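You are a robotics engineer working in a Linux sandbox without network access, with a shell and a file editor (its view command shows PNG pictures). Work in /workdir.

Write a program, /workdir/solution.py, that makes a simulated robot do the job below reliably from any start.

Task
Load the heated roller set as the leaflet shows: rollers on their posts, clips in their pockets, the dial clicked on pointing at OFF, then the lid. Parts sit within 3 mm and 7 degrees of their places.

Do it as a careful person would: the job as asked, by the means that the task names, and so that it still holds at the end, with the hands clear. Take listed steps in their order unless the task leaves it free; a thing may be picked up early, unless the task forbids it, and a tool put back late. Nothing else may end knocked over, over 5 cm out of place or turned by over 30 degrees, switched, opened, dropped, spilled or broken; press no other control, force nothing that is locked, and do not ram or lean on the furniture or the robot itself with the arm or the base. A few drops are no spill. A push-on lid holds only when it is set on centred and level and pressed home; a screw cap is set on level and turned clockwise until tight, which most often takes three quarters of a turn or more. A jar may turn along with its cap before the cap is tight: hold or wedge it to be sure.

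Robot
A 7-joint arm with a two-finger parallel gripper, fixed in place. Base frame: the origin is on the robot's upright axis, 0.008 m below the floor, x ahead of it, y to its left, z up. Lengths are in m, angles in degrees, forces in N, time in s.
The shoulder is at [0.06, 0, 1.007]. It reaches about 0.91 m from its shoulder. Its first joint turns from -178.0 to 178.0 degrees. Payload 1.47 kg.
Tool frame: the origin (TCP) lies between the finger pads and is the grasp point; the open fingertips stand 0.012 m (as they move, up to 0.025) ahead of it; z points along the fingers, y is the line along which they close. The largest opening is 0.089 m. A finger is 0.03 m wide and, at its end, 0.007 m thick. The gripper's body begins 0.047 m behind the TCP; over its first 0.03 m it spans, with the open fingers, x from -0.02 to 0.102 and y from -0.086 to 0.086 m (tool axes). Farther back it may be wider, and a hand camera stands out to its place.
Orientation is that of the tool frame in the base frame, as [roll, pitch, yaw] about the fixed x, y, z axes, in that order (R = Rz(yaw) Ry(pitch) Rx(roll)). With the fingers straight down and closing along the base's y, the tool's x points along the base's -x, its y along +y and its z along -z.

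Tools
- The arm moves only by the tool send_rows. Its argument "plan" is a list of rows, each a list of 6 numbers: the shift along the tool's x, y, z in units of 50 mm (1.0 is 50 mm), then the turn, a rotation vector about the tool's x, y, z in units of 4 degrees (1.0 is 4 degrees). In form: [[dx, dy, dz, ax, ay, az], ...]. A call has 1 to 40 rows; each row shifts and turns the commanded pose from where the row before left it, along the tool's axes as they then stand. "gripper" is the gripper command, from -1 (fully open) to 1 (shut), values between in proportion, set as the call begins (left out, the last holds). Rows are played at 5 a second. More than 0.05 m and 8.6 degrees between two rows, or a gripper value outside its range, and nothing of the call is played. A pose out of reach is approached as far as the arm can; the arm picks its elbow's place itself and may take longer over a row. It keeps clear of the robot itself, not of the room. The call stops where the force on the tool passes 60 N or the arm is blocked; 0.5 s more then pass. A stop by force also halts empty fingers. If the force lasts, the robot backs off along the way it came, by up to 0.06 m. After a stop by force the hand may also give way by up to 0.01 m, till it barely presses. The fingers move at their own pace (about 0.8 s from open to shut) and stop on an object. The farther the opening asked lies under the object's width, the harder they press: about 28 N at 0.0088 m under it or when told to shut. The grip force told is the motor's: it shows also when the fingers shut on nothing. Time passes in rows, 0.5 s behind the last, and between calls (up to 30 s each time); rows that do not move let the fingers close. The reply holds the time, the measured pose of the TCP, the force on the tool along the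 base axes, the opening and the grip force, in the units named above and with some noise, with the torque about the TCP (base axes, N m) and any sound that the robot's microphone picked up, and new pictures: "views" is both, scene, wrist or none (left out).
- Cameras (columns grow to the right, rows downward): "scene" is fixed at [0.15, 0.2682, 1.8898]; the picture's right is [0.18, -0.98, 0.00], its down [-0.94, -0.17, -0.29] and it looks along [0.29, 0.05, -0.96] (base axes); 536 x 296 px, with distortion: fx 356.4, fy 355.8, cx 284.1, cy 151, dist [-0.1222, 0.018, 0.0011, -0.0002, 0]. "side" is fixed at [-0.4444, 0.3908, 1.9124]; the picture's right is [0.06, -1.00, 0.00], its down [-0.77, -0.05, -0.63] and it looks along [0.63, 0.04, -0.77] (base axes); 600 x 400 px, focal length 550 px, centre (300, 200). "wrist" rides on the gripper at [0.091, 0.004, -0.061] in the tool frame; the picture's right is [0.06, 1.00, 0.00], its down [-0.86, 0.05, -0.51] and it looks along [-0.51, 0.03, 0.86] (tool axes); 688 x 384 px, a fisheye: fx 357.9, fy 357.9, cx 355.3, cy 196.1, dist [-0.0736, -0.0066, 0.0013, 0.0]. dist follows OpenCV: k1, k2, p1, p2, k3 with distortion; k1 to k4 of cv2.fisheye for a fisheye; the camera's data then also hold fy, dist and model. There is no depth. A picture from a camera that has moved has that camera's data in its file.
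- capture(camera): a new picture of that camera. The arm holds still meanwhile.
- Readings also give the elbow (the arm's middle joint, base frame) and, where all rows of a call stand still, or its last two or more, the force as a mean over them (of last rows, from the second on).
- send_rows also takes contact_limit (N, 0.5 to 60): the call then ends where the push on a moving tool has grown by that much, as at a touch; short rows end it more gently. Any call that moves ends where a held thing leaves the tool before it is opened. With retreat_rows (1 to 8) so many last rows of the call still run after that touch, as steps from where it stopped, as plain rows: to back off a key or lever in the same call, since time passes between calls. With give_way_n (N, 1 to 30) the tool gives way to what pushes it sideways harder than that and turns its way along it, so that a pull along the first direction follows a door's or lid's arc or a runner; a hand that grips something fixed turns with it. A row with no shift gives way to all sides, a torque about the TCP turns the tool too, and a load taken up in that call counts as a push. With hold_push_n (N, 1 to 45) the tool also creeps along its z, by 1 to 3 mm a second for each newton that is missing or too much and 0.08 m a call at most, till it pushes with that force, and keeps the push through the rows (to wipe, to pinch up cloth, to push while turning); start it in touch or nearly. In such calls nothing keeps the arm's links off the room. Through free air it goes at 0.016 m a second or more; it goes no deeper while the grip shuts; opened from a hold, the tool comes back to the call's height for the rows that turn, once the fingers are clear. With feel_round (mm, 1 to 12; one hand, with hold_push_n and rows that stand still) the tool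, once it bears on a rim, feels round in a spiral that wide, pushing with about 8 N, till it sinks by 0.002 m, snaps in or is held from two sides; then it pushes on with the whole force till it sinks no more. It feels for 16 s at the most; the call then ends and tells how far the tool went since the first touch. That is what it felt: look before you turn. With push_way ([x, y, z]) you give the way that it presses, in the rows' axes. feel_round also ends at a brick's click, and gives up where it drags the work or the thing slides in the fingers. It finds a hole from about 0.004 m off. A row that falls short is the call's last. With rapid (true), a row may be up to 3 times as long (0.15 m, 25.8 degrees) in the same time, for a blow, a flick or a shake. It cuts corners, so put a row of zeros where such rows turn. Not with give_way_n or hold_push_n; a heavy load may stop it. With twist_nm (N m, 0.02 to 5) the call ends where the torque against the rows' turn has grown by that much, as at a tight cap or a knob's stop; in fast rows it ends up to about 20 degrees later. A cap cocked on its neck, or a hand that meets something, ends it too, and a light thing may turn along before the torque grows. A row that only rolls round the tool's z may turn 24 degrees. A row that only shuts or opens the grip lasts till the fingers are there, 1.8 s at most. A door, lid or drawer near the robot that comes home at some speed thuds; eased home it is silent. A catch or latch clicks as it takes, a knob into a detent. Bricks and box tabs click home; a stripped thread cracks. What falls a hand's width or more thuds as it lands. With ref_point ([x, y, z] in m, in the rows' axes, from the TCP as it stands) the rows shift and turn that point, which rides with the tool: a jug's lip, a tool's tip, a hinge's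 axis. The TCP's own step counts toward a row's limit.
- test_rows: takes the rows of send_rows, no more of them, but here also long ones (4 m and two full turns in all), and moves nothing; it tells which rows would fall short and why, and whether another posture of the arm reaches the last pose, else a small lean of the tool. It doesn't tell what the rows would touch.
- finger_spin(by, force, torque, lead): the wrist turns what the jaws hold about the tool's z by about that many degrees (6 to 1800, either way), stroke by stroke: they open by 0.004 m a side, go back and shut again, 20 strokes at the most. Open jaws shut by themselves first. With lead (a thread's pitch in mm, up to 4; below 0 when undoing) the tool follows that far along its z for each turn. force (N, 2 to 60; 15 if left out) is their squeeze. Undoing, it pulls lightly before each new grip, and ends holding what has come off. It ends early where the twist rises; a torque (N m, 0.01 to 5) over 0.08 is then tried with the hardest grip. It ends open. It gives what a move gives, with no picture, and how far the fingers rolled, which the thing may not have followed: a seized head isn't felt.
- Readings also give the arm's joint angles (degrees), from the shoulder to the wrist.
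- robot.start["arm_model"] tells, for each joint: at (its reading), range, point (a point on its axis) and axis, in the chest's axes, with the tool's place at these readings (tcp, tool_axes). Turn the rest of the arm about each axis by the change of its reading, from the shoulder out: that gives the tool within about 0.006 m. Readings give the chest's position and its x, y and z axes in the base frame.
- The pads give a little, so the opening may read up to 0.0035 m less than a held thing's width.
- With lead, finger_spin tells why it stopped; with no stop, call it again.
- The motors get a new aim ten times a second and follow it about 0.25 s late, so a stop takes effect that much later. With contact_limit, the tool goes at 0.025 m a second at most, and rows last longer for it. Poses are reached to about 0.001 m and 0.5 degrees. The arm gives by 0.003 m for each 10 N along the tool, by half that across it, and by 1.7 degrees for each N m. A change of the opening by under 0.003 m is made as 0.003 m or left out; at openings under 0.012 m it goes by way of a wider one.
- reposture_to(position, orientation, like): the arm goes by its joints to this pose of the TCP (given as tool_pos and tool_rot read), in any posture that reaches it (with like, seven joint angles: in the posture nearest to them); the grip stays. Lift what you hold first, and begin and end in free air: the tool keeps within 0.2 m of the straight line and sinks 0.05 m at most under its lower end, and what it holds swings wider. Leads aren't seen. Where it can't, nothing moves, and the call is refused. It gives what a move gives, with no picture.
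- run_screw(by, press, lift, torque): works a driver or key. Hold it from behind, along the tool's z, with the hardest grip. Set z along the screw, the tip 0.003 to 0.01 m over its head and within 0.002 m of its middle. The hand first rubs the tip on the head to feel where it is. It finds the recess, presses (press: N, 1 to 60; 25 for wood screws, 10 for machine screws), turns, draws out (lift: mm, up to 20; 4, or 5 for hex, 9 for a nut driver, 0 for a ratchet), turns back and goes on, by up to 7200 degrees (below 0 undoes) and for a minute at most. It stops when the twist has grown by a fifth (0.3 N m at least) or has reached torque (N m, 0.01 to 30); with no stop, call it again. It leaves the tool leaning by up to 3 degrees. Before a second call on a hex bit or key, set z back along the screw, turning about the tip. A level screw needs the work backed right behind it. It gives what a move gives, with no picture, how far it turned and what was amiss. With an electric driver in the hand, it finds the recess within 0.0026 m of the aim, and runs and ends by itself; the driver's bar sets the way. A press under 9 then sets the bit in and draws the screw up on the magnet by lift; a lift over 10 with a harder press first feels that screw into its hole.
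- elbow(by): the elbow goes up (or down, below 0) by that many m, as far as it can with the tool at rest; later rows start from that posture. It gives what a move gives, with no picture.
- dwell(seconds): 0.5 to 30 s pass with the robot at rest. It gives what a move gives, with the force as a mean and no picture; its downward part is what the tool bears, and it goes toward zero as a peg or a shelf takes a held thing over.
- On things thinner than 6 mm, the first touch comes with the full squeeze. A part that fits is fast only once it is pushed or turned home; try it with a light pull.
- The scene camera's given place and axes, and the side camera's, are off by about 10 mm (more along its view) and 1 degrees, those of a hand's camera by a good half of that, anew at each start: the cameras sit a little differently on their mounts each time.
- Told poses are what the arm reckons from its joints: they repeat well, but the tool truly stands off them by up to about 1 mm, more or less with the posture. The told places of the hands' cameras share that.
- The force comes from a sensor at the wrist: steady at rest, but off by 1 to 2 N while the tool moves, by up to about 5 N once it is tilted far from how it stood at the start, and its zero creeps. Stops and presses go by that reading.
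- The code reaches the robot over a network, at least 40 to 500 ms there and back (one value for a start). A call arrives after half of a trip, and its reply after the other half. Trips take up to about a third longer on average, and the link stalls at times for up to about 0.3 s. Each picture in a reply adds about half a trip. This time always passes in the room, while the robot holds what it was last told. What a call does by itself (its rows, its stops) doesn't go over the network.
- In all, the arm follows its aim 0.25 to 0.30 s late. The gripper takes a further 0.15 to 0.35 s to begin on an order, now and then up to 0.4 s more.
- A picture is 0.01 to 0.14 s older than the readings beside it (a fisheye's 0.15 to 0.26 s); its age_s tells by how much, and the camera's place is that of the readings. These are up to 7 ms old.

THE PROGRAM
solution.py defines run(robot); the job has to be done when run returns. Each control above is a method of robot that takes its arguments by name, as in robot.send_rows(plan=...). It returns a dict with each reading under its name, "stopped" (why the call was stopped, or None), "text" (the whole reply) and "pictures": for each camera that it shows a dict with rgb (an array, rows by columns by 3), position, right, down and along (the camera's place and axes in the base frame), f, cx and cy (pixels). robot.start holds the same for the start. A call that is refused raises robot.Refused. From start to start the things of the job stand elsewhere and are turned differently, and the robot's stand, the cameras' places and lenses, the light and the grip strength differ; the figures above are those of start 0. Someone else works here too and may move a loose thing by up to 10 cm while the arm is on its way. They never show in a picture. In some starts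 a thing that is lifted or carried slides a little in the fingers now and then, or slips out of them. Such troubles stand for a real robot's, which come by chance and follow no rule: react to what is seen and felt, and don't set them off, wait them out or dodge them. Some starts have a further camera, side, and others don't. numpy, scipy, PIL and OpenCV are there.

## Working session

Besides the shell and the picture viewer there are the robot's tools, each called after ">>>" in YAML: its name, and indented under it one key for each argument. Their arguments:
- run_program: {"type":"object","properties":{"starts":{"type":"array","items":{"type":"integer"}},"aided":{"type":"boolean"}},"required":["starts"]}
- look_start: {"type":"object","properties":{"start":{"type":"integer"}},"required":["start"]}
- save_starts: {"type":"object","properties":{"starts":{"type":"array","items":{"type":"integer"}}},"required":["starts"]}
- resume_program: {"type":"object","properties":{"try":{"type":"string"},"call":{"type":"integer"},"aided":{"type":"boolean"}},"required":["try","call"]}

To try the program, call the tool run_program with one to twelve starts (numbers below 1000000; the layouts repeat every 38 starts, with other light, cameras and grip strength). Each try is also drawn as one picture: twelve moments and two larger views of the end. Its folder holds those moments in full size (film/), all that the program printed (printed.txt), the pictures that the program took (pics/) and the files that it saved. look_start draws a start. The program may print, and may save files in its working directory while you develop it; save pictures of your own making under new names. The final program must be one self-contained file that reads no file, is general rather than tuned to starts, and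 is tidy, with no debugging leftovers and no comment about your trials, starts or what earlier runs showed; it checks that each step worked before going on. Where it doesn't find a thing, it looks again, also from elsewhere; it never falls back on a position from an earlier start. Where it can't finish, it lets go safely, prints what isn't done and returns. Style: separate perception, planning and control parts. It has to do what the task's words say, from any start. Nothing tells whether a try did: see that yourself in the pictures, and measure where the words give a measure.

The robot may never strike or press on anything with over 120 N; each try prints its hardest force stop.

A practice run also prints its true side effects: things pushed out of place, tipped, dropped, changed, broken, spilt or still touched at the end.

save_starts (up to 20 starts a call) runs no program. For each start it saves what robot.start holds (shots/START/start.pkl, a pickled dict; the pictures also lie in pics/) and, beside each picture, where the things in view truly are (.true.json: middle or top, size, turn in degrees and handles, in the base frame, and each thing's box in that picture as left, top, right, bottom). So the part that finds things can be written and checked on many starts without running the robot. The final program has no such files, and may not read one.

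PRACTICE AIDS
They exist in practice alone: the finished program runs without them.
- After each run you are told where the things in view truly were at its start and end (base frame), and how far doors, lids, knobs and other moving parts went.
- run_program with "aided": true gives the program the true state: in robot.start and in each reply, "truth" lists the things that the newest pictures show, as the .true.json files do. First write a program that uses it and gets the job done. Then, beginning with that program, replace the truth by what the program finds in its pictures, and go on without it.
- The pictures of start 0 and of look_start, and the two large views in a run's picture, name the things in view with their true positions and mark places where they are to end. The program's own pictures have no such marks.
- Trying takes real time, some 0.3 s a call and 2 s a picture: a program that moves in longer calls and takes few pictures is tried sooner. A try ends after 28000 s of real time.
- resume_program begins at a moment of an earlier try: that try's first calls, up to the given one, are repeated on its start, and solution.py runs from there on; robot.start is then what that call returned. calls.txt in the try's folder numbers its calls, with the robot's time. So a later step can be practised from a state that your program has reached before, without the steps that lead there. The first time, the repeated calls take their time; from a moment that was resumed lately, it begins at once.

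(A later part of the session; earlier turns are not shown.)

```bash
cd /workdir && cat src/00* src/10_model.py
```

```text
"""Loads a heated roller set: rollers, clips, dial and lid, in the leaflet's order.

Parts of this file: geometry, the model of the set, perception, planning, control, the job.
Lengths are in metres, angles in degrees, and poses are 4 x 4 matrices in the base frame.
"""
import functools
import itertools
from dataclasses import dataclass

import cv2
import numpy as np
from scipy.ndimage import (binary_dilation, gaussian_filter, gaussian_filter1d, map_coordinates,
                           maximum_filter1d)
from scipy.optimize import least_squares
from scipy.spatial import ConvexHull
from scipy.spatial.transform import Rotation

# ======================================================================================
# Geometry
# ======================================================================================

MM = 0.001
X, Y, Z = np.eye(3)


def unit(v):
    v = np.asarray(v, float)
    return v / (np.linalg.norm(v, axis=-1, keepdims=True) + 1e-12)


def length(v):
    return np.linalg.norm(v, axis=-1)


def wrap(angle, period=360.0):
    return (angle + period / 2) % period - period / 2


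def heading(v):
    return float(np.degrees(np.arctan2(v[1], v[0])))


def toward(angle):
    return np.array([np.cos(np.radians(angle)), np.sin(np.radians(angle)), 0.0])


def turn(axis, angle):
    """Rotation matrix about an axis."""
    return cv2.Rodrigues(np.asarray(axis, float) * np.radians(angle))[0]


def swing(a, b):
    """The shortest rotation that takes direction a to direction b."""
    axis = np.cross(a, b)
    if length(axis) < 1e-9:
        axis = np.cross(a, X if abs(a[0]) < 0.9 else Y)
    return turn(unit(axis), angle_between(a, b))


def angle_between(a, b):
    return float(np.degrees(np.arccos(np.clip(unit(a) @ unit(b), -1, 1))))


def rotation_vector(rotation):
    return Rotation.from_matrix(rotation).as_rotvec(degrees=True)


def pose(rotation=np.eye(3), position=(0, 0, 0)):
    result = np.eye(4)
    result[:3, :3], result[:3, 3] = rotation, position
    return result


def inverse(p):
    return pose(p[:3, :3].T, -p[:3, :3].T @ p[:3, 3])


def apply(p, points):
    return np.asarray(points) @ p[:3, :3].T + p[:3, 3]


def shifted(p, offset):
    return pose(p[:3, :3], p[:3, 3] + offset)


def turned_about(point, rotation):
    """The motion that rotates about a point."""
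    return pose(rotation, point - rotation @ point)


def small_motion(step):
    """The pose for three shifts in millimetres and a rotation vector in degrees."""
    return pose(turn(step[3:6], 1.0), np.asarray(step[:3]) * MM)


def ramp(value, low, high):
    return np.clip((value - low) / (high - low), 0, 1)


# ======================================================================================
# The model of the set (millimetres at nominal size; the true size is measured at each start)
# ======================================================================================

ROLLER_RADII = {"large": 18.0, "medium": 14.0, "small": 11.0}
ROLLER_PAINTS = {"large": "yellow", "medium": "blue", "small": "pink"}
ROLLER_HEIGHT = 63.0
POST_RADII = {"large": 10.0, "medium": 7.0, "small": 4.7}
POST_ROWS = {"large": 66.0, "medium": 16.0, "small": -28.0}
POST_COLUMNS = (-110.0, -57.0, -4.0, 49.0)
POST_HEIGHT = 45.0
DECK = 46.0
POCKET_COLUMN, POCKET_ROWS = 106.0, (72.0, 38.0, 4.0, -30.0)
SHAFT, LID_MIDDLE = (90.2, -81.0), (0.0, 21.0)
LAMP, LETTER_O, OFF_TICK = (16.5, -81.0), (48.0, -81.0), (73.6, -81.0)
LID_TOP, HANDLE_TOP = 77.0, 97.5
LEAFLET_SECTION = ((0, 0), (0, 0.02), (0.355, 0.64), (0.46, 0))  # in widths of the leaflet
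ORDER = ("large", "medium", "small", "clip", "dial", "lid")


def box(xs, ys, zs):
    return np.array(list(itertools.product(xs, ys, zs)), float)


def disc(size, height, middle=(0, 0), sides=32):
    return np.array([toward(a) * size + (*middle, height) for a in np.arange(sides) * 360 / sides])


def oblong(half_x, half_y, height, middle):
    return np.array([(1, -1, 0), (1, 1, 0), (-1, 1, 0), (-1, -1, 0)]) * (half_x, half_y, 0) + (
        *middle, height)


def drum(size, low, high, middle=(0, 0), sides=32):
    return np.vstack([disc(size, z, middle, sides) for z in (low, high)])


def prism(xs, section):
    return np.array([(x, y, z) for x in xs for y, z in section], float)


def bevelled(half_x, half_y, low, high, bevel):
    x, y = half_x - bevel, half_y - bevel
    return np.vstack([box((-half_x, half_x), (-y, y), (low + bevel, high - bevel)),
                      box((-x, x), (-half_y, half_y), (low + bevel, high - bevel)),
                      box((-x, x), (-y, y), (low, high))])


def skin(corner_sets, spacing):
    """Points all over the faces of convex bodies, but for their undersides."""
    points = []
    for corners in corner_sets:
        hull = ConvexHull(corners)
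        for triangle in corners[hull.simplices[hull.equations[:, 2] > -0.99]]:
            count = int(length(triangle - np.roll(triangle, 1, axis=0)).max() / spacing) + 1
            i, j = np.triu_indices(count + 1)
            points.append(np.stack([i, j - i, count - j], axis=1) @ triangle / count)
    points = np.vstack(points)
    points = points[np.argsort(-points[:, 2])]
    return points[np.unique((points / spacing).round(), axis=0, return_index=True)[1]]


class Solids:
    """Convex bodies, each given by the planes of its faces."""

    def __init__(self, planes):
        self.planes = list(planes)
        self.stack = np.vstack(self.planes)
        self.firsts = np.cumsum([0] + [len(p) for p in self.planes[:-1]])

    @classmethod
    def around(cls, corner_sets):
        return cls(np.unique(ConvexHull(c).equations.round(7), axis=0) for c in corner_sets)

    @classmethod
    def joined(cls, groups):
        return cls(p for group in groups for p in group.planes)

    def at(self, place):
        back = inverse(place)
        return Solids(p @ back for p in self.planes)

    def grown(self, margin):
        return Solids(p - (0, 0, 0, margin) for p in self.planes)

    def distance(self, points):
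        """For each point, at most its distance from the nearest body (below 0 inside)."""
        heights = points @ self.stack[:, :3].T + self.stack[:, 3]
        return np.maximum.reduceat(heights, self.firsts, axis=1).min(axis=1)

    def entries(self, eye, points):
        """Where each ray enters each body, as a share of the way to its point (inf: never)."""
        rates = (points - eye) @ self.stack[:, :3].T + 1e-12
        shares = -(self.stack[:, :3] @ eye + self.stack[:, 3]) / rates
        enter = np.maximum.reduceat(np.where(rates < 0, shares, 0), self.firsts, axis=1)
        leave = np.minimum.reduceat(np.where(rates > 0, shares, np.inf), self.firsts, axis=1)
        return np.where(enter < leave, enter, np.inf)


class Shape:
    """How a thing looks: points on the edges of its convex pieces and of its printed marks."""

    def __init__(self, pieces, marks, scale, spacing=2.0, above=-1.0):
        rows = []

        def add(a, b, faces, outward, paint, is_mark, step):
            count = max(1, round(length(b - a) / step))
            for share in (np.arange(count) + 0.5) / count:
                rows.append((a + (b - a) * share, unit(b - a), faces, unit(outward), paint, is_mark))

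        for corners, paint in pieces:
            hull = ConvexHull(corners)
            for i, j in itertools.product(range(len(hull.simplices) * bool(paint)), range(3)):
                faces = hull.equations[[i, hull.neighbors[i, j]], :3]
                if i < hull.neighbors[i, j] and faces[0] @ faces[1] < 0.9999:
                    a, b = corners[np.delete(hull.simplices[i], j)]
                    if max(a[2], b[2]) > above:
                        add(a, b, faces, faces.sum(axis=0), paint, False, spacing)
        for border, paint in marks:
            for a, b in zip(border, np.roll(border, -1, axis=0)):
                add(a, b, np.array([Z, -Z]), np.cross(b - a, Z), paint, True, min(spacing, 2.0))
        self.points, self.tangents, self.faces, self.outward, self.paints, self.is_mark = (
            np.array(column) for column in zip(*rows))
        self.points *= scale * MM
        self.corners = [corners * scale * MM for corners, _ in pieces]
        self.solids = Solids.around(self.corners)
        self.piece_paints = np.array([paint or "" for _, paint in pieces])

    def outline(self, eye):
        """Indices of the edge points that show from `eye` (given in the thing's own frame)."""
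        sight = self.points - eye
        index = np.flatnonzero(np.einsum("nfk,nk->nf", self.faces, sight).prod(axis=1) < 0)
        points, sight = self.points[index], sight[index]
        aside = unit(np.cross(self.tangents[index], sight))
        aside *= np.sign((aside * self.outward[index]).sum(axis=1))[:, None]
        entries = self.solids.entries(eye, points + aside * 0.004 * length(sight)[:, None])
        hidden = (entries < 1 - (2 * MM / length(sight))[:, None]).any(axis=1)
        alike = self.paints[index, None] == self.piece_paints
        merged = (np.isfinite(entries) & alike).any(axis=1) & ~self.is_mark[index]
        return index[~hidden & ~merged]


@dataclass
class Grip:
    """A way to pinch a part: along `axis` (None: any diameter) at a height on the part, with
    the fingertips `depth` beyond that, and no lower than `floor` on the upright part."""
    axis: object
    height: float
    width: float
    depth: float
    floor: float = 0.0


@dataclass
class Kind:
    """A sort of part. Its frame has the origin under its middle and z up as it is fitted.

    Only the first of the `grips` serves for fitting it. It may sit in a seat at any of the
    `spins`, and meets the seat's rim at the height `mouth`. `rests` are the directions in its
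    frame that can point up while it lies on the table.
    """
    name: str
    paint: str
    shape: Shape
    hull: list
    grips: list
    seats: list
    spins: tuple
    mouth: float
    rests: list

    def __post_init__(self):
        self.bulk = Solids.around(self.hull)
        self.corners = np.vstack(self.hull)
        self.skin = skin(self.hull, np.clip(np.ptp(self.corners) / 20, 0.004, 0.01))
        self.height = self.corners[:, 2].max()
        self.middle = Z * self.height / 2
        self.girth = length(self.corners[:, :2]).max()
        self.is_round = self.grips[0].axis is None
        solid = self.hull[-1]
        self.core = 0.8 * skin([solid], np.ptp(solid, axis=0).max() / 5) + 0.2 * solid.mean(axis=0)

    def resting(self, rotation, middle, level):
        """The pose, so turned, with the middle over `middle` and the lowest point at `level`."""
        lowest = (self.corners @ rotation[2]).min()
        return pose(rotation, (*(middle - rotation @ self.middle)[:2], level - lowest))

    def rests_toward(self, side):
        """The rests; those of a round part turned about its axis toward a direction."""
        return [turn(Z, heading(side) * self.is_round) @ up for up in self.rests]

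    def flipped(self, place, axis=Y):
        return place @ turned_about(self.middle, turn(axis, 180))


class Kit:
    """All things of the set at one size."""

    def __init__(self, scale):
        self.scale, self.mm = scale, scale * MM
        kinds = [self._roller(name) for name in ROLLER_RADII]
        self.kinds = {k.name: k for k in kinds + [self._clip(), self._dial(), self._lid()]}
        self._heaters = {}
        body, *fixtures = self.heater().corners
        self.heater_skin = np.vstack([skin([body], 0.008), skin(fixtures, 0.005)])

    def heater(self, loaded=()):
        """The heater's shape with rollers on the given (kind, seat number) places."""
        key = frozenset(place for place in loaded if place[0] in ROLLER_RADII)
        if key not in self._heaters:
            self._heaters[key] = self._heater(key)
        return self._heaters[key]

    def _heater(self, loaded):
        fixtures = [box((79, 134), (-45.5, 87.5), (DECK, DECK + 9.4)),
                    drum(3.2, DECK, DECK + 9, SHAFT, 8)]
        marks = [(disc(5.2, DECK + 0.1, LAMP, 16), "red"), (disc(4.8, DECK, LETTER_O, 24), "white"),
                 (oblong(2.6, 1.5, DECK, OFF_TICK), "white")]
        marks += [(oblong(22.5, 11.3, DECK + 9.5, (POCKET_COLUMN, y)), "black") for y in POCKET_ROWS]
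        for (name, y), (number, x) in itertools.product(POST_ROWS.items(), enumerate(POST_COLUMNS)):
            if (name, number) in loaded:
                fixtures.append(drum(ROLLER_RADII[name], DECK, DECK + ROLLER_HEIGHT, (x, y), 12))
                marks.append((disc(4.0, DECK + ROLLER_HEIGHT + 0.7, (x, y), 8), "red"))
            else:
                fixtures.append(drum(POST_RADII[name] + 0.5, DECK, DECK + POST_HEIGHT, (x, y), 10))
                outer, inner = (disc(ROLLER_RADII[name] + d, DECK, (x, y), 20) for d in (2.6, -1.45))
                marks += [(outer, ROLLER_PAINTS[name]), (inner[::-1], ROLLER_PAINTS[name])]
        body = bevelled(144.4, 102.4, 2.0, DECK, 2.3)
        return Shape([(body, "black")] + [(c, None) for c in fixtures], marks, self.scale, 6.0, 8.0)

    def _seat(self, x, y, lift=0.0, yaw=0.0):
        return pose(turn(Z, yaw), np.array([x, y, DECK + lift]) * self.mm)

    def _roller(self, name):
        size, paint, top, mm = ROLLER_RADII[name], ROLLER_PAINTS[name], ROLLER_HEIGHT, self.mm
        pieces = [drum(size, 0.8, 2.5), drum(size - 0.85, 0, top), drum(size, top - 2.5, top)]
        return Kind(
            name, paint,
            Shape([(c, paint) for c in pieces], [(disc(4.0, top + 0.7, sides=16), "red")],
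                  self.scale, 3.0),
            hull=[drum(size, 0, top, sides=16) * mm],
            grips=[Grip(None, height * mm, 2 * size * mm, 11 * mm) for height in (top - 9, 39, 24, 9)]
            + [Grip(Z, top / 2 * mm, top * mm, 8 * mm)],
            seats=[self._seat(x, POST_ROWS[name]) for x in POST_COLUMNS],
            spins=tuple(range(0, 360, 15)), mouth=POST_HEIGHT * mm, rests=[Z, X, -X, -Z])

    def _clip(self):
        mm, pieces = self.mm, []
        half = [prism((-12.8, 12.8), [(1.9, 21.5), (3.9, 20.9), (8.4, 36.1), (6.4, 36.7)]),
                prism((-21.5, 21.5), [(1.5, 21), (2.6, 23.1), (9.8, 15.3), (8.2, 13.7)])]
        for x in np.linspace(-20.5, 20.5, 7):
            half.append(prism((x - 1, x + 1), [(8.0, 14.2), (9.8, 15.3), (10.5, 7.5), (8.6, 7.5)]))
            half.append(prism((x - 1, x + 1), [(8.6, 7.5), (10.5, 7.5), (8.5, 0.5), (7.0, 0.8)]))
        for side in (1, -1):
            pieces += [(c * (1, side, 1), "white") for c in half]
        pieces.append((box((-12.2, 12.2), (-2.2, 2.2), (21.5, 25)), "white"))
        section = [(side * y, z) for y, z in ((8.5, 0), (10.5, 7), (8.3, 36.5)) for side in (1, -1)]
        return Kind(
            "clip", "white", Shape(pieces, [], self.scale),
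            hull=[prism((-22, 22), section) * mm],
            grips=[Grip(Y, 11 * mm, 21 * mm, 3 * mm, floor=2 * mm), Grip(X, 15 * mm, 44 * mm, 8 * mm)],
            seats=[self._seat(POCKET_COLUMN, y) for y in POCKET_ROWS],
            spins=(0, 180), mouth=10 * mm,
            rests=[Z, turn(X, 94) @ Z, turn(X, -94) @ Z, X, -X, -Z])

    def _dial(self):
        mm = self.mm
        pointer = oblong(5.6, 1.3, 15.7, (6.7, 0))
        return Kind(
            "dial", "grey",
            Shape([(drum(12.5, 0, 15), "grey")], [(pointer, "reddish")], self.scale, 1.0),
            hull=[drum(12.5, 0, 15, sides=16) * mm],
            grips=[Grip(None, height * mm, 25 * mm, 6.5 * mm) for height in (10, 5)]
            + [Grip(Z, 7.5 * mm, 15 * mm, 6 * mm)],
            seats=[self._seat(*SHAFT, lift=2.0, yaw=180.0)],
            spins=(0,), mouth=7 * mm, rests=[Z, X, -X, -Z])

    def _lid(self):
        mm = self.mm
        cover = np.vstack([bevelled(141, 78.3, 0, LID_TOP, 2.5), oblong(141, 78.3, 0, (0, 0))])
        handle = bevelled(39.5, 7.7, LID_TOP, HANDLE_TOP, 2.0)
        floor = (LID_TOP + 1) * mm
        return Kind(
            "lid", "black", Shape([(handle, "black"), (cover, "tinted")], [], self.scale),
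            hull=[cover * mm, handle * mm],
            grips=[Grip(Y, (HANDLE_TOP - 7) * mm, 16 * mm, 9 * mm, floor),
                   Grip(X, (HANDLE_TOP - 7) * mm, 80 * mm, 9 * mm, floor)],
            seats=[self._seat(*LID_MIDDLE)], spins=(0, 180), mouth=6 * mm, rests=[Z])


def finger_reach(gap):
    """How far the fingertips stand ahead of the TCP at this opening."""
    return 0.0115 + np.sqrt(0.055 ** 2 - (gap / 2 - 0.009) ** 2) - 0.042


def hand_pieces(gap):
    """Corners of the convex pieces of the gripper in the tool frame; the first two are fingers."""
    tip, pad = finger_reach(gap) / MM, gap / 2 / MM
    finger = np.vstack([box((-15, 15), (pad, pad + 7), (tip, tip - 40)),
                        box((-7, 7), (pad + 12,), (tip - 10, tip - 40))])
    knuckle = prism((-18, 18), [(pad, tip - 36), (pad + 18, tip - 36), (pad + 36, tip - 58),
                                (pad, tip - 58)])
    links = box((-20, 20), (-pad - 42, pad + 42), (tip - 58, -100))
    palm = box((-40, 40), (-60, 60), (-72, -150))
    camera = box((20, 112), (-32, 32), (-42, -110))
    wrist = box((-50, 50), (-50, 50), (-150, -290))
    pairs = [piece * (1, side, 1) for piece in (finger, knuckle) for side in (1, -1)]
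    return [piece * MM for piece in pairs + [links, palm, camera, wrist]]
```

```bash
cd /workdir && cat src/20_perception.py
```

```text
# ======================================================================================
# Perception
# ======================================================================================

# For each paint: the colour map that shows it, and whether it is lighter (1) or darker (-1)
# than other things of the same hue.
PAINTS = {"yellow": ("yellow", 0), "blue": ("blue", 0), "pink": ("pink", 0), "red": ("red", 0),
          "white": ("neutral", 1), "grey": ("neutral", 0), "black": ("neutral", -1),
          "tinted": ("any", -1), "reddish": ("reddish", 0)}
GLOW = 12.0


def tones(rgb):
    """Lightness, redness and yellowness as logarithms, so that light and cast only add."""
    r, g, b = np.moveaxis(np.log(rgb + GLOW), -1, 0)
    return (r + g + b) / 3, r - g, (r + g) / 2 - b


def smooth(image, sigma):
    return cv2.GaussianBlur(image, (0, 0), sigma)


def pick(image, pixels):
    """The image's values at pixel places of any array shape."""
    coordinates = [pixels[..., 1], pixels[..., 0]]
    return map_coordinates(image, coordinates, order=1, mode="nearest")


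def camera_pose(picture):
    axes = np.array([picture["right"], picture["down"], picture["along"]]).T
    return pose(Rotation.from_matrix(axes).as_matrix(), picture["position"])


class View:
    """One picture of the hand's fisheye camera."""

    def __init__(self, picture, tool, gap, mount_error, table_hue):
        self.rgb = np.asarray(picture["rgb"], np.float32)
        self.size = np.array(self.rgb.shape[1::-1])
        self.focal = np.array([picture["f"], picture.get("fy", picture["f"])])
        self.centre = np.array([picture["cx"], picture["cy"]])
        self.bend = np.append(np.asarray(picture["dist"], float)[3::-1], 1.0)
        self.told, self.tool = camera_pose(picture), tool
        self.pose = self.told @ mount_error
        self.finger_pieces = [apply(tool, piece) for piece in hand_pieces(gap)[:5]]
        self.fingers = Solids.around(self.finger_pieces).grown(MM)
        r, g, b = np.moveaxis(smooth(self.rgb, 0.6), -1, 0)
        self.channels = [(r + g + b) / 3, 1.6 * (r - g), 0.9 * ((r + g) / 2 - b)]
        self.set_table_hue(table_hue)

    @property
    def eye(self):
        return self.pose[:3, 3]

    def project(self, points, camera=None):
        local = apply(inverse(self.pose if camera is None else camera), points)
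        angle = np.minimum(np.arctan2(length(local[..., :2]), local[..., 2]), 1.7)
        bent = angle * np.polyval(self.bend, angle ** 2)
        return unit(local[..., :2]) * bent[..., None] * self.focal + self.centre

    def on_level(self, pixels, level):
        """Where the rays through these pixels meet a level plane."""
        flat = (np.asarray(pixels) - self.centre) / self.focal
        angles = np.linspace(0, 1.5, 300)
        angle = np.interp(length(flat), angles * np.polyval(self.bend, angles ** 2), angles)
        local = np.concatenate([unit(flat) * np.sin(angle)[..., None], np.cos(angle)[..., None]], -1)
        rays = local @ self.pose[:3, :3].T
        return self.eye + rays * ((level - self.eye[2]) / np.minimum(rays[..., 2:], -0.02))

    def colours(self, pixels):
        return np.stack([pick(channel, pixels) for channel in self.channels], axis=-1)

    def pixels_per_metre(self, points):
        return self.focal[0] / length(points - self.eye)

    def frames(self, pixels, margin=3):
        return (((pixels > margin) & (pixels < self.size - 1 - margin)).all(axis=-1)
                & (length((pixels - self.centre) / self.focal) < 0.93))

    def shows(self, points, blockers=None):
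        """Which points are in the picture and not behind the fingers or the given bodies."""
        free = self.frames(self.project(points))
        for solids in (self.fingers, blockers):
            if solids is not None and free.any():
                free[free] = solids.entries(self.eye, points[free]).min(axis=1) > 0.99
        return free

    def set_table_hue(self, hue):
        """Makes the colour maps. Colours count relative to the table, which undoes the cast."""
        light, red, yellow = tones(smooth(self.rgb, 0.9))
        hues = np.stack([red, yellow], axis=-1)[::4, ::4][light[::4, ::4] > 4.4]
        if hue is None:
            greener = hues[hues[:, 0] <= np.quantile(hues[:, 0], 0.4)] if len(hues) else [(0, 0)]
            hue = np.median(greener, axis=0)
        for _ in range(3):
            alike = hues[length(hues - hue) < 0.035]
            hue = np.median(alike, axis=0) if len(alike) > 1200 else hue
        self.table_hue = hue
        red, yellow = red - hue[0], yellow - hue[1]
        table = 1 - ramp(np.hypot(red, 0.6 * yellow), 0.028, 0.052)
        weights = cv2.resize(table * (light > 4.2), None, fx=0.25, fy=0.25) + 1e-6
        small = cv2.resize(light, None, fx=0.25, fy=0.25)
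        usual = (small * weights).sum() / weights.sum()
        level = (smooth(small * weights, 5) + 0.01 * usual) / (smooth(weights, 5) + 0.01)
        light = light - cv2.resize(level, tuple(self.size))
        table *= 1 - ramp(light, 0.18, 0.3)
        neutral = (1 - table) * (1 - ramp(np.hypot(red - 0.05, 0.7 * yellow), 0.13, 0.19))
        lit = ramp(light, -1.5, -1.1)
        self.redness = red
        self.maps = {
            "table": table * ramp(light, -0.9, -0.6),
            "neutral": neutral,
            "pale": neutral * ramp(light, -0.5, -0.3),
            "dark": neutral * ramp(-light, 0.0, 0.2),
            "reddish": ramp(red - cv2.blur(red, (15, 15)), 0.02, 0.12),
            "any": np.ones_like(light),
            "yellow": ramp(yellow - 0.8 * np.abs(red - 0.08), 0.12, 0.26) * lit,
            "blue": ramp(-0.6 * red - 0.8 * yellow, 0.11, 0.2) * ramp(-red, 0, 0.05) * lit,
            "pink": ramp(red - 0.6 * np.abs(yellow - 0.03), 0.15, 0.23) * lit,
            "red": ramp(red + 0.7 * yellow, 0.42, 0.85) * ramp(red - 0.5 * yellow, 0.05, 0.25),
        }

    def silhouette(self, corner_sets, place=np.eye(4), grow=0):
        """The pixels that convex pieces cover, widened (or narrowed, below 0) by some pixels."""
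        mask = np.zeros(self.size[::-1], np.uint8)
        for corners in corner_sets:
            local = apply(inverse(self.pose) @ place, corners)
            ahead, behind = local[local[:, 2] >= 0.01], local[local[:, 2] < 0.01]
            if len(ahead):
                cuts = [a + (b - a) * (a[2] - 0.01) / (a[2] - b[2]) for a in ahead for b in behind]
                local = np.vstack([ahead, *cuts])
                rim = cv2.convexHull((local[:, :2] / local[:, 2:]).astype(np.float32))[:, 0]
                rim = unit(np.insert(rim, 2, 1, axis=1))
                rim = np.linspace(rim, np.roll(rim, -1, axis=0), 12, axis=1).reshape(-1, 3)
                cv2.fillPoly(mask, [self.project(rim, np.eye(4)).round().astype(np.int32)], 1)
        return (cv2.dilate if grow > 0 else cv2.erode)(mask, round_kernel(2 * abs(grow) + 1)) > 0


class Probes:
    """Short search lines across a shape's expected outline, and the edges found on them."""

    STEP = 0.5

    def __init__(self, views, shape, place, blockers, most=500):
        chosen = []
        for view in views:
            index = shape.outline(apply(inverse(place), view.eye))
            index = index[view.shows(apply(place, shape.points[index]), blockers)]
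            chosen.append(index[np.linspace(0, len(index) - 1, min(most, len(index))).astype(int)])
        index = np.concatenate(chosen)
        self.views, self.owners = views, np.repeat(range(len(views)), list(map(len, chosen)))
        self.paints, self.is_mark = shape.paints[index], shape.is_mark[index]
        self.own_points = shape.points[index]
        self.points = apply(place, self.own_points)
        self.pixels, along, out = (self.by_view(View.project, apply(place, self.own_points + 1e-4 * d))
                                   for d in (0, shape.tangents[index], shape.outward[index]))
        self.normals = unit((along - self.pixels)[:, ::-1] * (1, -1))
        self.normals *= np.sign((self.normals * (out - self.pixels)).sum(axis=1))[:, None]

    def by_view(self, function, values, rows=True):
        """Applies a function of a view to those of the lines' values that belong to that view."""
        return np.concatenate([function(view, values[(self.owners == number) & rows])
                               for number, view in enumerate(self.views)])

    def shifts(self, motion):
        """How many pixels each outline point moves along its line under a motion."""
        moved = self.by_view(View.project, apply(motion, self.points))
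        return ((moved - self.pixels) * self.normals).sum(axis=1)

    def scan(self, reach, lenience=0.0):
        """Rates each place within `reach` pixels for being the edge of the right paint.
        `lenience` is what an edge of the wrong colour still counts."""
        half = int(np.ceil(reach / self.STEP)) + 4
        self.offsets = np.arange(-half, half + 1) * self.STEP
        lines = self.pixels[:, None] + self.normals[:, None] * self.offsets[:, None]
        values = np.moveaxis(self.by_view(View.colours, lines), -1, 0)
        slopes = gaussian_filter1d(values, 1.4, axis=2, order=1) / self.STEP
        self.slope = np.linalg.norm(slopes, axis=0)
        self.rating = ramp(self.slope / (values[0] + 30), 0.008, 0.03)
        self.rating *= (self.slope / (maximum_filter1d(self.slope, 7, axis=1) + 1e-6)) ** 2
        for paint in set(self.paints):
            rows, (name, lighter) = self.paints == paint, PAINTS[paint]
            match = self.by_view(lambda view, pixels: pick(view.maps[name], pixels), lines, rows)
            inside, outside = np.roll(match, 3, axis=1), np.roll(match, -5, axis=1)
            by_light = 0.35 + 0.35 * np.sign(-lighter * slopes[0][rows])
            fitting = ramp(inside, 0, 0.7) * np.maximum(1 - outside, by_light)
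            self.rating[rows] *= lenience + (1 - lenience) * fitting
        self.rating[:, :3] = self.rating[:, -5:] = 0

    def edges(self):
        """Each line's best nearby edge: its offset in pixels and its rating."""
        left, right = np.roll(self.slope, 1, axis=1), np.roll(self.slope, -1, axis=1)
        peaks = self.rating * ((self.slope >= left) & (self.slope > right))
        best = (peaks / (1 + (self.offsets / 2.5) ** 2)).argmax(axis=1)
        at = np.arange(len(best)), best
        curve = np.minimum(left[at] - 2 * self.slope[at] + right[at], -1e-6)
        finer = np.clip((left[at] - right[at]) / (2 * curve), -0.5, 0.5)
        return self.offsets[best] + finer * self.STEP, peaks[at]


@dataclass
class Freedom:
    """The ways a pose may be off: rows of (shift in mm, turn in degrees) in a frame, as ranges."""
    frame: np.ndarray
    ways: np.ndarray

    @classmethod
    def of(cls, frame, **ranges):
        names = ("x", "y", "z", "roll", "pitch", "yaw")
        return cls(frame, np.array([np.eye(6)[names.index(n)] * r for n, r in ranges.items() if r]))

    def motion(self, shares):
        return self.frame @ small_motion(shares @ self.ways) @ inverse(self.frame)


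@dataclass
class Fit:
    """A pose, and the share of the outline that the pictures bear out."""
    pose: np.ndarray
    support: float = 0.0
    probes: Probes = None


def fit_shape(views, shape, guess, freedom, blockers=None, lenience=0.0):
    """Moves a shape within its freedom until its outline lies on the pictures' edges."""
    count = len(freedom.ways)
    shares = np.zeros(count)

    def probe(most):
        motion = freedom.motion(shares)
        probes = Probes(views, shape, motion @ guess, blockers, most)
        rates = [probes.shifts(freedom.motion(shares + 0.01 * e) @ inverse(motion)) / 0.01
                 for e in np.eye(count)]
        return probes, np.array(rates).T

    extent = np.ones(count)
    for _ in range(4):
        probes, rates = probe(130)
        if len(rates) < 12:
            return Fit(guess)
        travel = np.sqrt((rates ** 2).mean(axis=0)) * extent
        stride = 1.0
        while np.prod(2 * np.floor(travel / stride) + 1) > 4000:
            stride *= 1.15
        steps = np.floor(travel / stride).astype(int)
        axes = [np.arange(-n, n + 1) / max(n, 1) * e for n, e in zip(steps, extent)]
        trials = np.stack(np.meshgrid(*axes), axis=-1).reshape(-1, count)
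        moves = trials @ rates.T
        probes.scan(min(np.abs(moves).max(), 70) + 2, lenience)
        width = 2 * int(stride) + 1
        rating = gaussian_filter1d(maximum_filter1d(probes.rating, width, axis=1), stride, axis=1)
        columns = np.rint((moves - probes.offsets[0]) / Probes.STEP).astype(int)
        scores = rating[np.arange(len(rates)), np.clip(columns, 0, rating.shape[1] - 1)].mean(axis=1)
        shares += trials[np.argmax(scores - 0.01 * ((shares + trials) ** 2).sum(axis=1))]
        if stride < 1.4:
            break
        extent = np.minimum(extent, 1.5 * extent / np.maximum(steps, 1))
    for _ in range(3):
        probes, rates = probe(500)
        if len(rates) < 12:
            return Fit(guess)
        probes.scan(3, lenience)
        offsets, ratings = probes.edges()
        change = np.zeros(count)
        for spread in (2.0, 1.0, 0.7, 0.7):
            weights = ratings / (1 + ((offsets - rates @ change) / spread) ** 2)
            change = np.linalg.solve(rates.T @ (rates * weights[:, None]) + 6.0 * np.eye(count),
                                     rates.T @ (weights * offsets) - 6.0 * shares)
        shares += change
    near = 0.7 + 0.25 * MM * probes.by_view(View.pixels_per_metre, probes.points)
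    hits = ramp(ratings, 0.05, 0.3) * (1 - ramp(np.abs(offsets - rates @ change), near, 2 * near))
    return Fit(freedom.motion(shares) @ guess, hits.mean(), probes)


class Grid:
    """A square of level cells around a point."""

    CELL = 0.004

    def __init__(self, middle, half):
        self.corner = middle[:2] - half
        steps = np.arange(0, 2 * half, self.CELL)
        self.places = self.corner + np.stack(np.meshgrid(steps, steps), axis=-1)

    def cells(self, points):
        return (points[..., :2] - self.corner) / self.CELL

    def lay(self, view, image, level):
        """A map over a picture, laid on the grid at a height (0 outside the picture)."""
        pixels = view.project(np.insert(self.places, 2, level, axis=-1))
        return pick(smooth(image.astype(np.float32), 1.2), pixels) * view.frames(pixels)

    def sweep(self, layers, yaws=range(0, 360, 4), allowed=True):
        """The level pose at which patterns of samples, each on its own map, sum highest."""
        margin = int(max(length(samples).max() for _, samples in layers) / self.CELL) + 2
        planes = [np.pad(plane.astype(np.float32), margin) / len(samples) for plane, samples in layers]
        size, best = len(self.places), (-np.inf, None)
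        for yaw in yaws:
            total = np.full((size, size), np.where(allowed, 0, -1000), np.float32)
            for plane, (_, samples) in zip(planes, layers):
                for i, j, _ in np.rint(samples @ turn(Z, yaw).T / self.CELL).astype(int) + margin:
                    total += plane[j:j + size, i:i + size]
            cell = np.unravel_index(total.argmax(), total.shape)
            if total[cell] > best[0]:
                best = total[cell], pose(turn(Z, yaw), (*self.places[cell], 0))
        return best[1]


def round_kernel(size):
    return cv2.getStructuringElement(cv2.MORPH_ELLIPSE, (size, size))


def patches(mask, least):
    """The pixel places of each connected patch of at least that many pixels, largest first."""
    _, labels, stats, _ = cv2.connectedComponentsWithStats(mask.astype(np.uint8))
    numbers = [n for n in np.argsort(-stats[:, 4]) if n and stats[n, 4] >= least]
    return [np.argwhere(labels == n)[:, ::-1] for n in numbers[:30]]


def opened(mask, size):
    return cv2.morphologyEx(mask.astype(np.uint8), cv2.MORPH_OPEN, round_kernel(size)) > 0


def find_heater(view, kit, table, loaded=(), blockers=None, held=(), near=None):
    """Searches a picture for the heater by its rings and by the rollers already on it.
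    `held` are bodies in the fingers; `near` is a pose that it cannot be far from."""
    grid = Grid(view.on_level(view.centre, table) if near is None else near[:3, 3], 0.36)
    open_view = ~view.silhouette([*view.finger_pieces, *held], grow=4)

    @functools.cache
    def plane(name, height, spread):
        votes = (2 * ramp(smooth(view.maps[name], 1.0), 0.05, 0.45) - 1) * open_view
        return smooth(cv2.dilate(grid.lay(view, votes, table + height * kit.mm), round_kernel(spread)), 1)

    layers = [(plane("neutral", DECK, 1), box(range(-120, 121, 30), (-80,), (0,)) * kit.mm)] * 2
    for (name, size), (number, x) in itertools.product(ROLLER_RADII.items(), enumerate(POST_COLUMNS)):
        full = (name, number) in loaded
        layers.append((plane(ROLLER_PAINTS[name], DECK + ROLLER_HEIGHT * full, 5),
                       disc(size * (0.7 if full else 1.0), 0, (x, POST_ROWS[name]), 6) * kit.mm))
    limits = () if near is None else (heading(near[:3, 0]) + np.arange(-32, 33, 4),
                                      length(grid.places - near[:2, 3]) < 0.12)
    place, shape = shifted(grid.sweep(layers, *limits), table * Z), kit.heater(loaded)
    deck = shifted(place, DECK * kit.mm * Z)
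    wide = Freedom.of(deck, x=14, y=14, z=35 * (near is None), yaw=5)
    rough = fit_shape([view], shape, place, wide, blockers)
    if near is not None:
        return rough
    freedom = Freedom.of(deck, x=5, y=5, z=8, roll=2, pitch=2, yaw=2)
    return fit_shape([view], shape, rough.pose, freedom, blockers)


def map_table(views, heater):
    """From the places that any view shows as bare table: the table's outline, and the corners
    of the leaflet on its stand (None where it is not found)."""
    level, wide, near = heater[2, 3], Grid(heater[:3, 3], 1.0), Grid(heater[:3, 3], 0.7)

    def bare(grid):
        seen = np.max([grid.lay(view, view.maps["table"], level + 0.004) for view in views], axis=0)
        under = grid.cells(apply(heater, oblong(0.15, 0.11, 0, (0, 0))))
        return cv2.fillConvexPoly(seen.astype(np.float32), under.round().astype(np.int32), 1.0)

    pieces = [wide.places[p[:, 1], p[:, 0]] for p in patches(opened(bare(wide) > 0.6, 7), 1500)]
    top = np.vstack([p for p in pieces if length(p - heater[:2, 3]).min() < 0.25])
    outline = np.insert(cv2.convexHull(top.astype(np.float32))[:, 0].astype(float), 2, level, axis=1)

    free, across = bare(near), np.linspace(-0.17, 0.17, 12)
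    front = near.sweep([(1 - free, box(across, (0.015, 0.05, 0.13), (0,))),
                        (free, box(across, (-0.012,), (0,))),
                        (free / 2, box((-0.27, -0.25, 0.25, 0.27), (0.02, 0.06, 0.1), (0,)))])

    def profile(xs, ys):
        samples = apply(front, box(xs, ys, (0,))).reshape(len(xs), len(ys), 3)
        return pick(free, near.cells(samples))

    edge = profile(across, np.linspace(-0.03, 0.03, 31)).mean(axis=1) * 0.06 - 0.03
    slope = np.median((edge[6:] - edge[:6]) / (across[6:] - across[:6]))
    front = front @ pose(turn(Z, heading([1, slope])), (0, np.median(edge - slope * across), level))
    steps = np.arange(0.1, 0.34, 0.002)
    left, right = (side * (0.1 + 0.002 * (1 - profile(side * steps, (0.015, 0.03))).min(axis=1).sum())
                   for side in (-1, 1))
    if profile(across, (0.02, 0.06)).mean() > 0.3 or not 0.3 < right - left < 0.6:
        return outline, None
    return outline, apply(front, prism((left, right), np.array(LEAFLET_SECTION) * (right - left)))


def calibrate(fits, heater):
    """From several views of the heater: the camera's error on its mount, the heater's pose
    and its size relative to the model that was fitted."""
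    samples = []
    for fit in fits:
        offsets, ratings = fit.probes.edges()
        good = (ratings > 0.3) & (np.abs(offsets) < 1.5) & (fit.probes.paints != "black")
        found = fit.probes.pixels + fit.probes.normals * offsets[:, None]
        samples.append((fit.probes.views[0], fit.probes.own_points[good], found[good],
                        fit.probes.normals[good]))

    def unpack(x):
        return small_motion(x[:6]), heater @ small_motion([*x[6:9], 0, 0, x[9]]), 1 + x[10] / 100

    def misses(x):
        mount, place, size = unpack(x)
        pixels = [((view.project(apply(place, points * size), view.told @ mount) - found)
                   * normals).sum(axis=1) for view, points, found, normals in samples]
        return np.concatenate(pixels + [x[:3] / 10, x[3:6]])

    solution = least_squares(misses, np.zeros(11), loss="soft_l1", f_scale=0.7)
    return (*unpack(solution.x), float(np.median(np.abs(solution.fun))))
```

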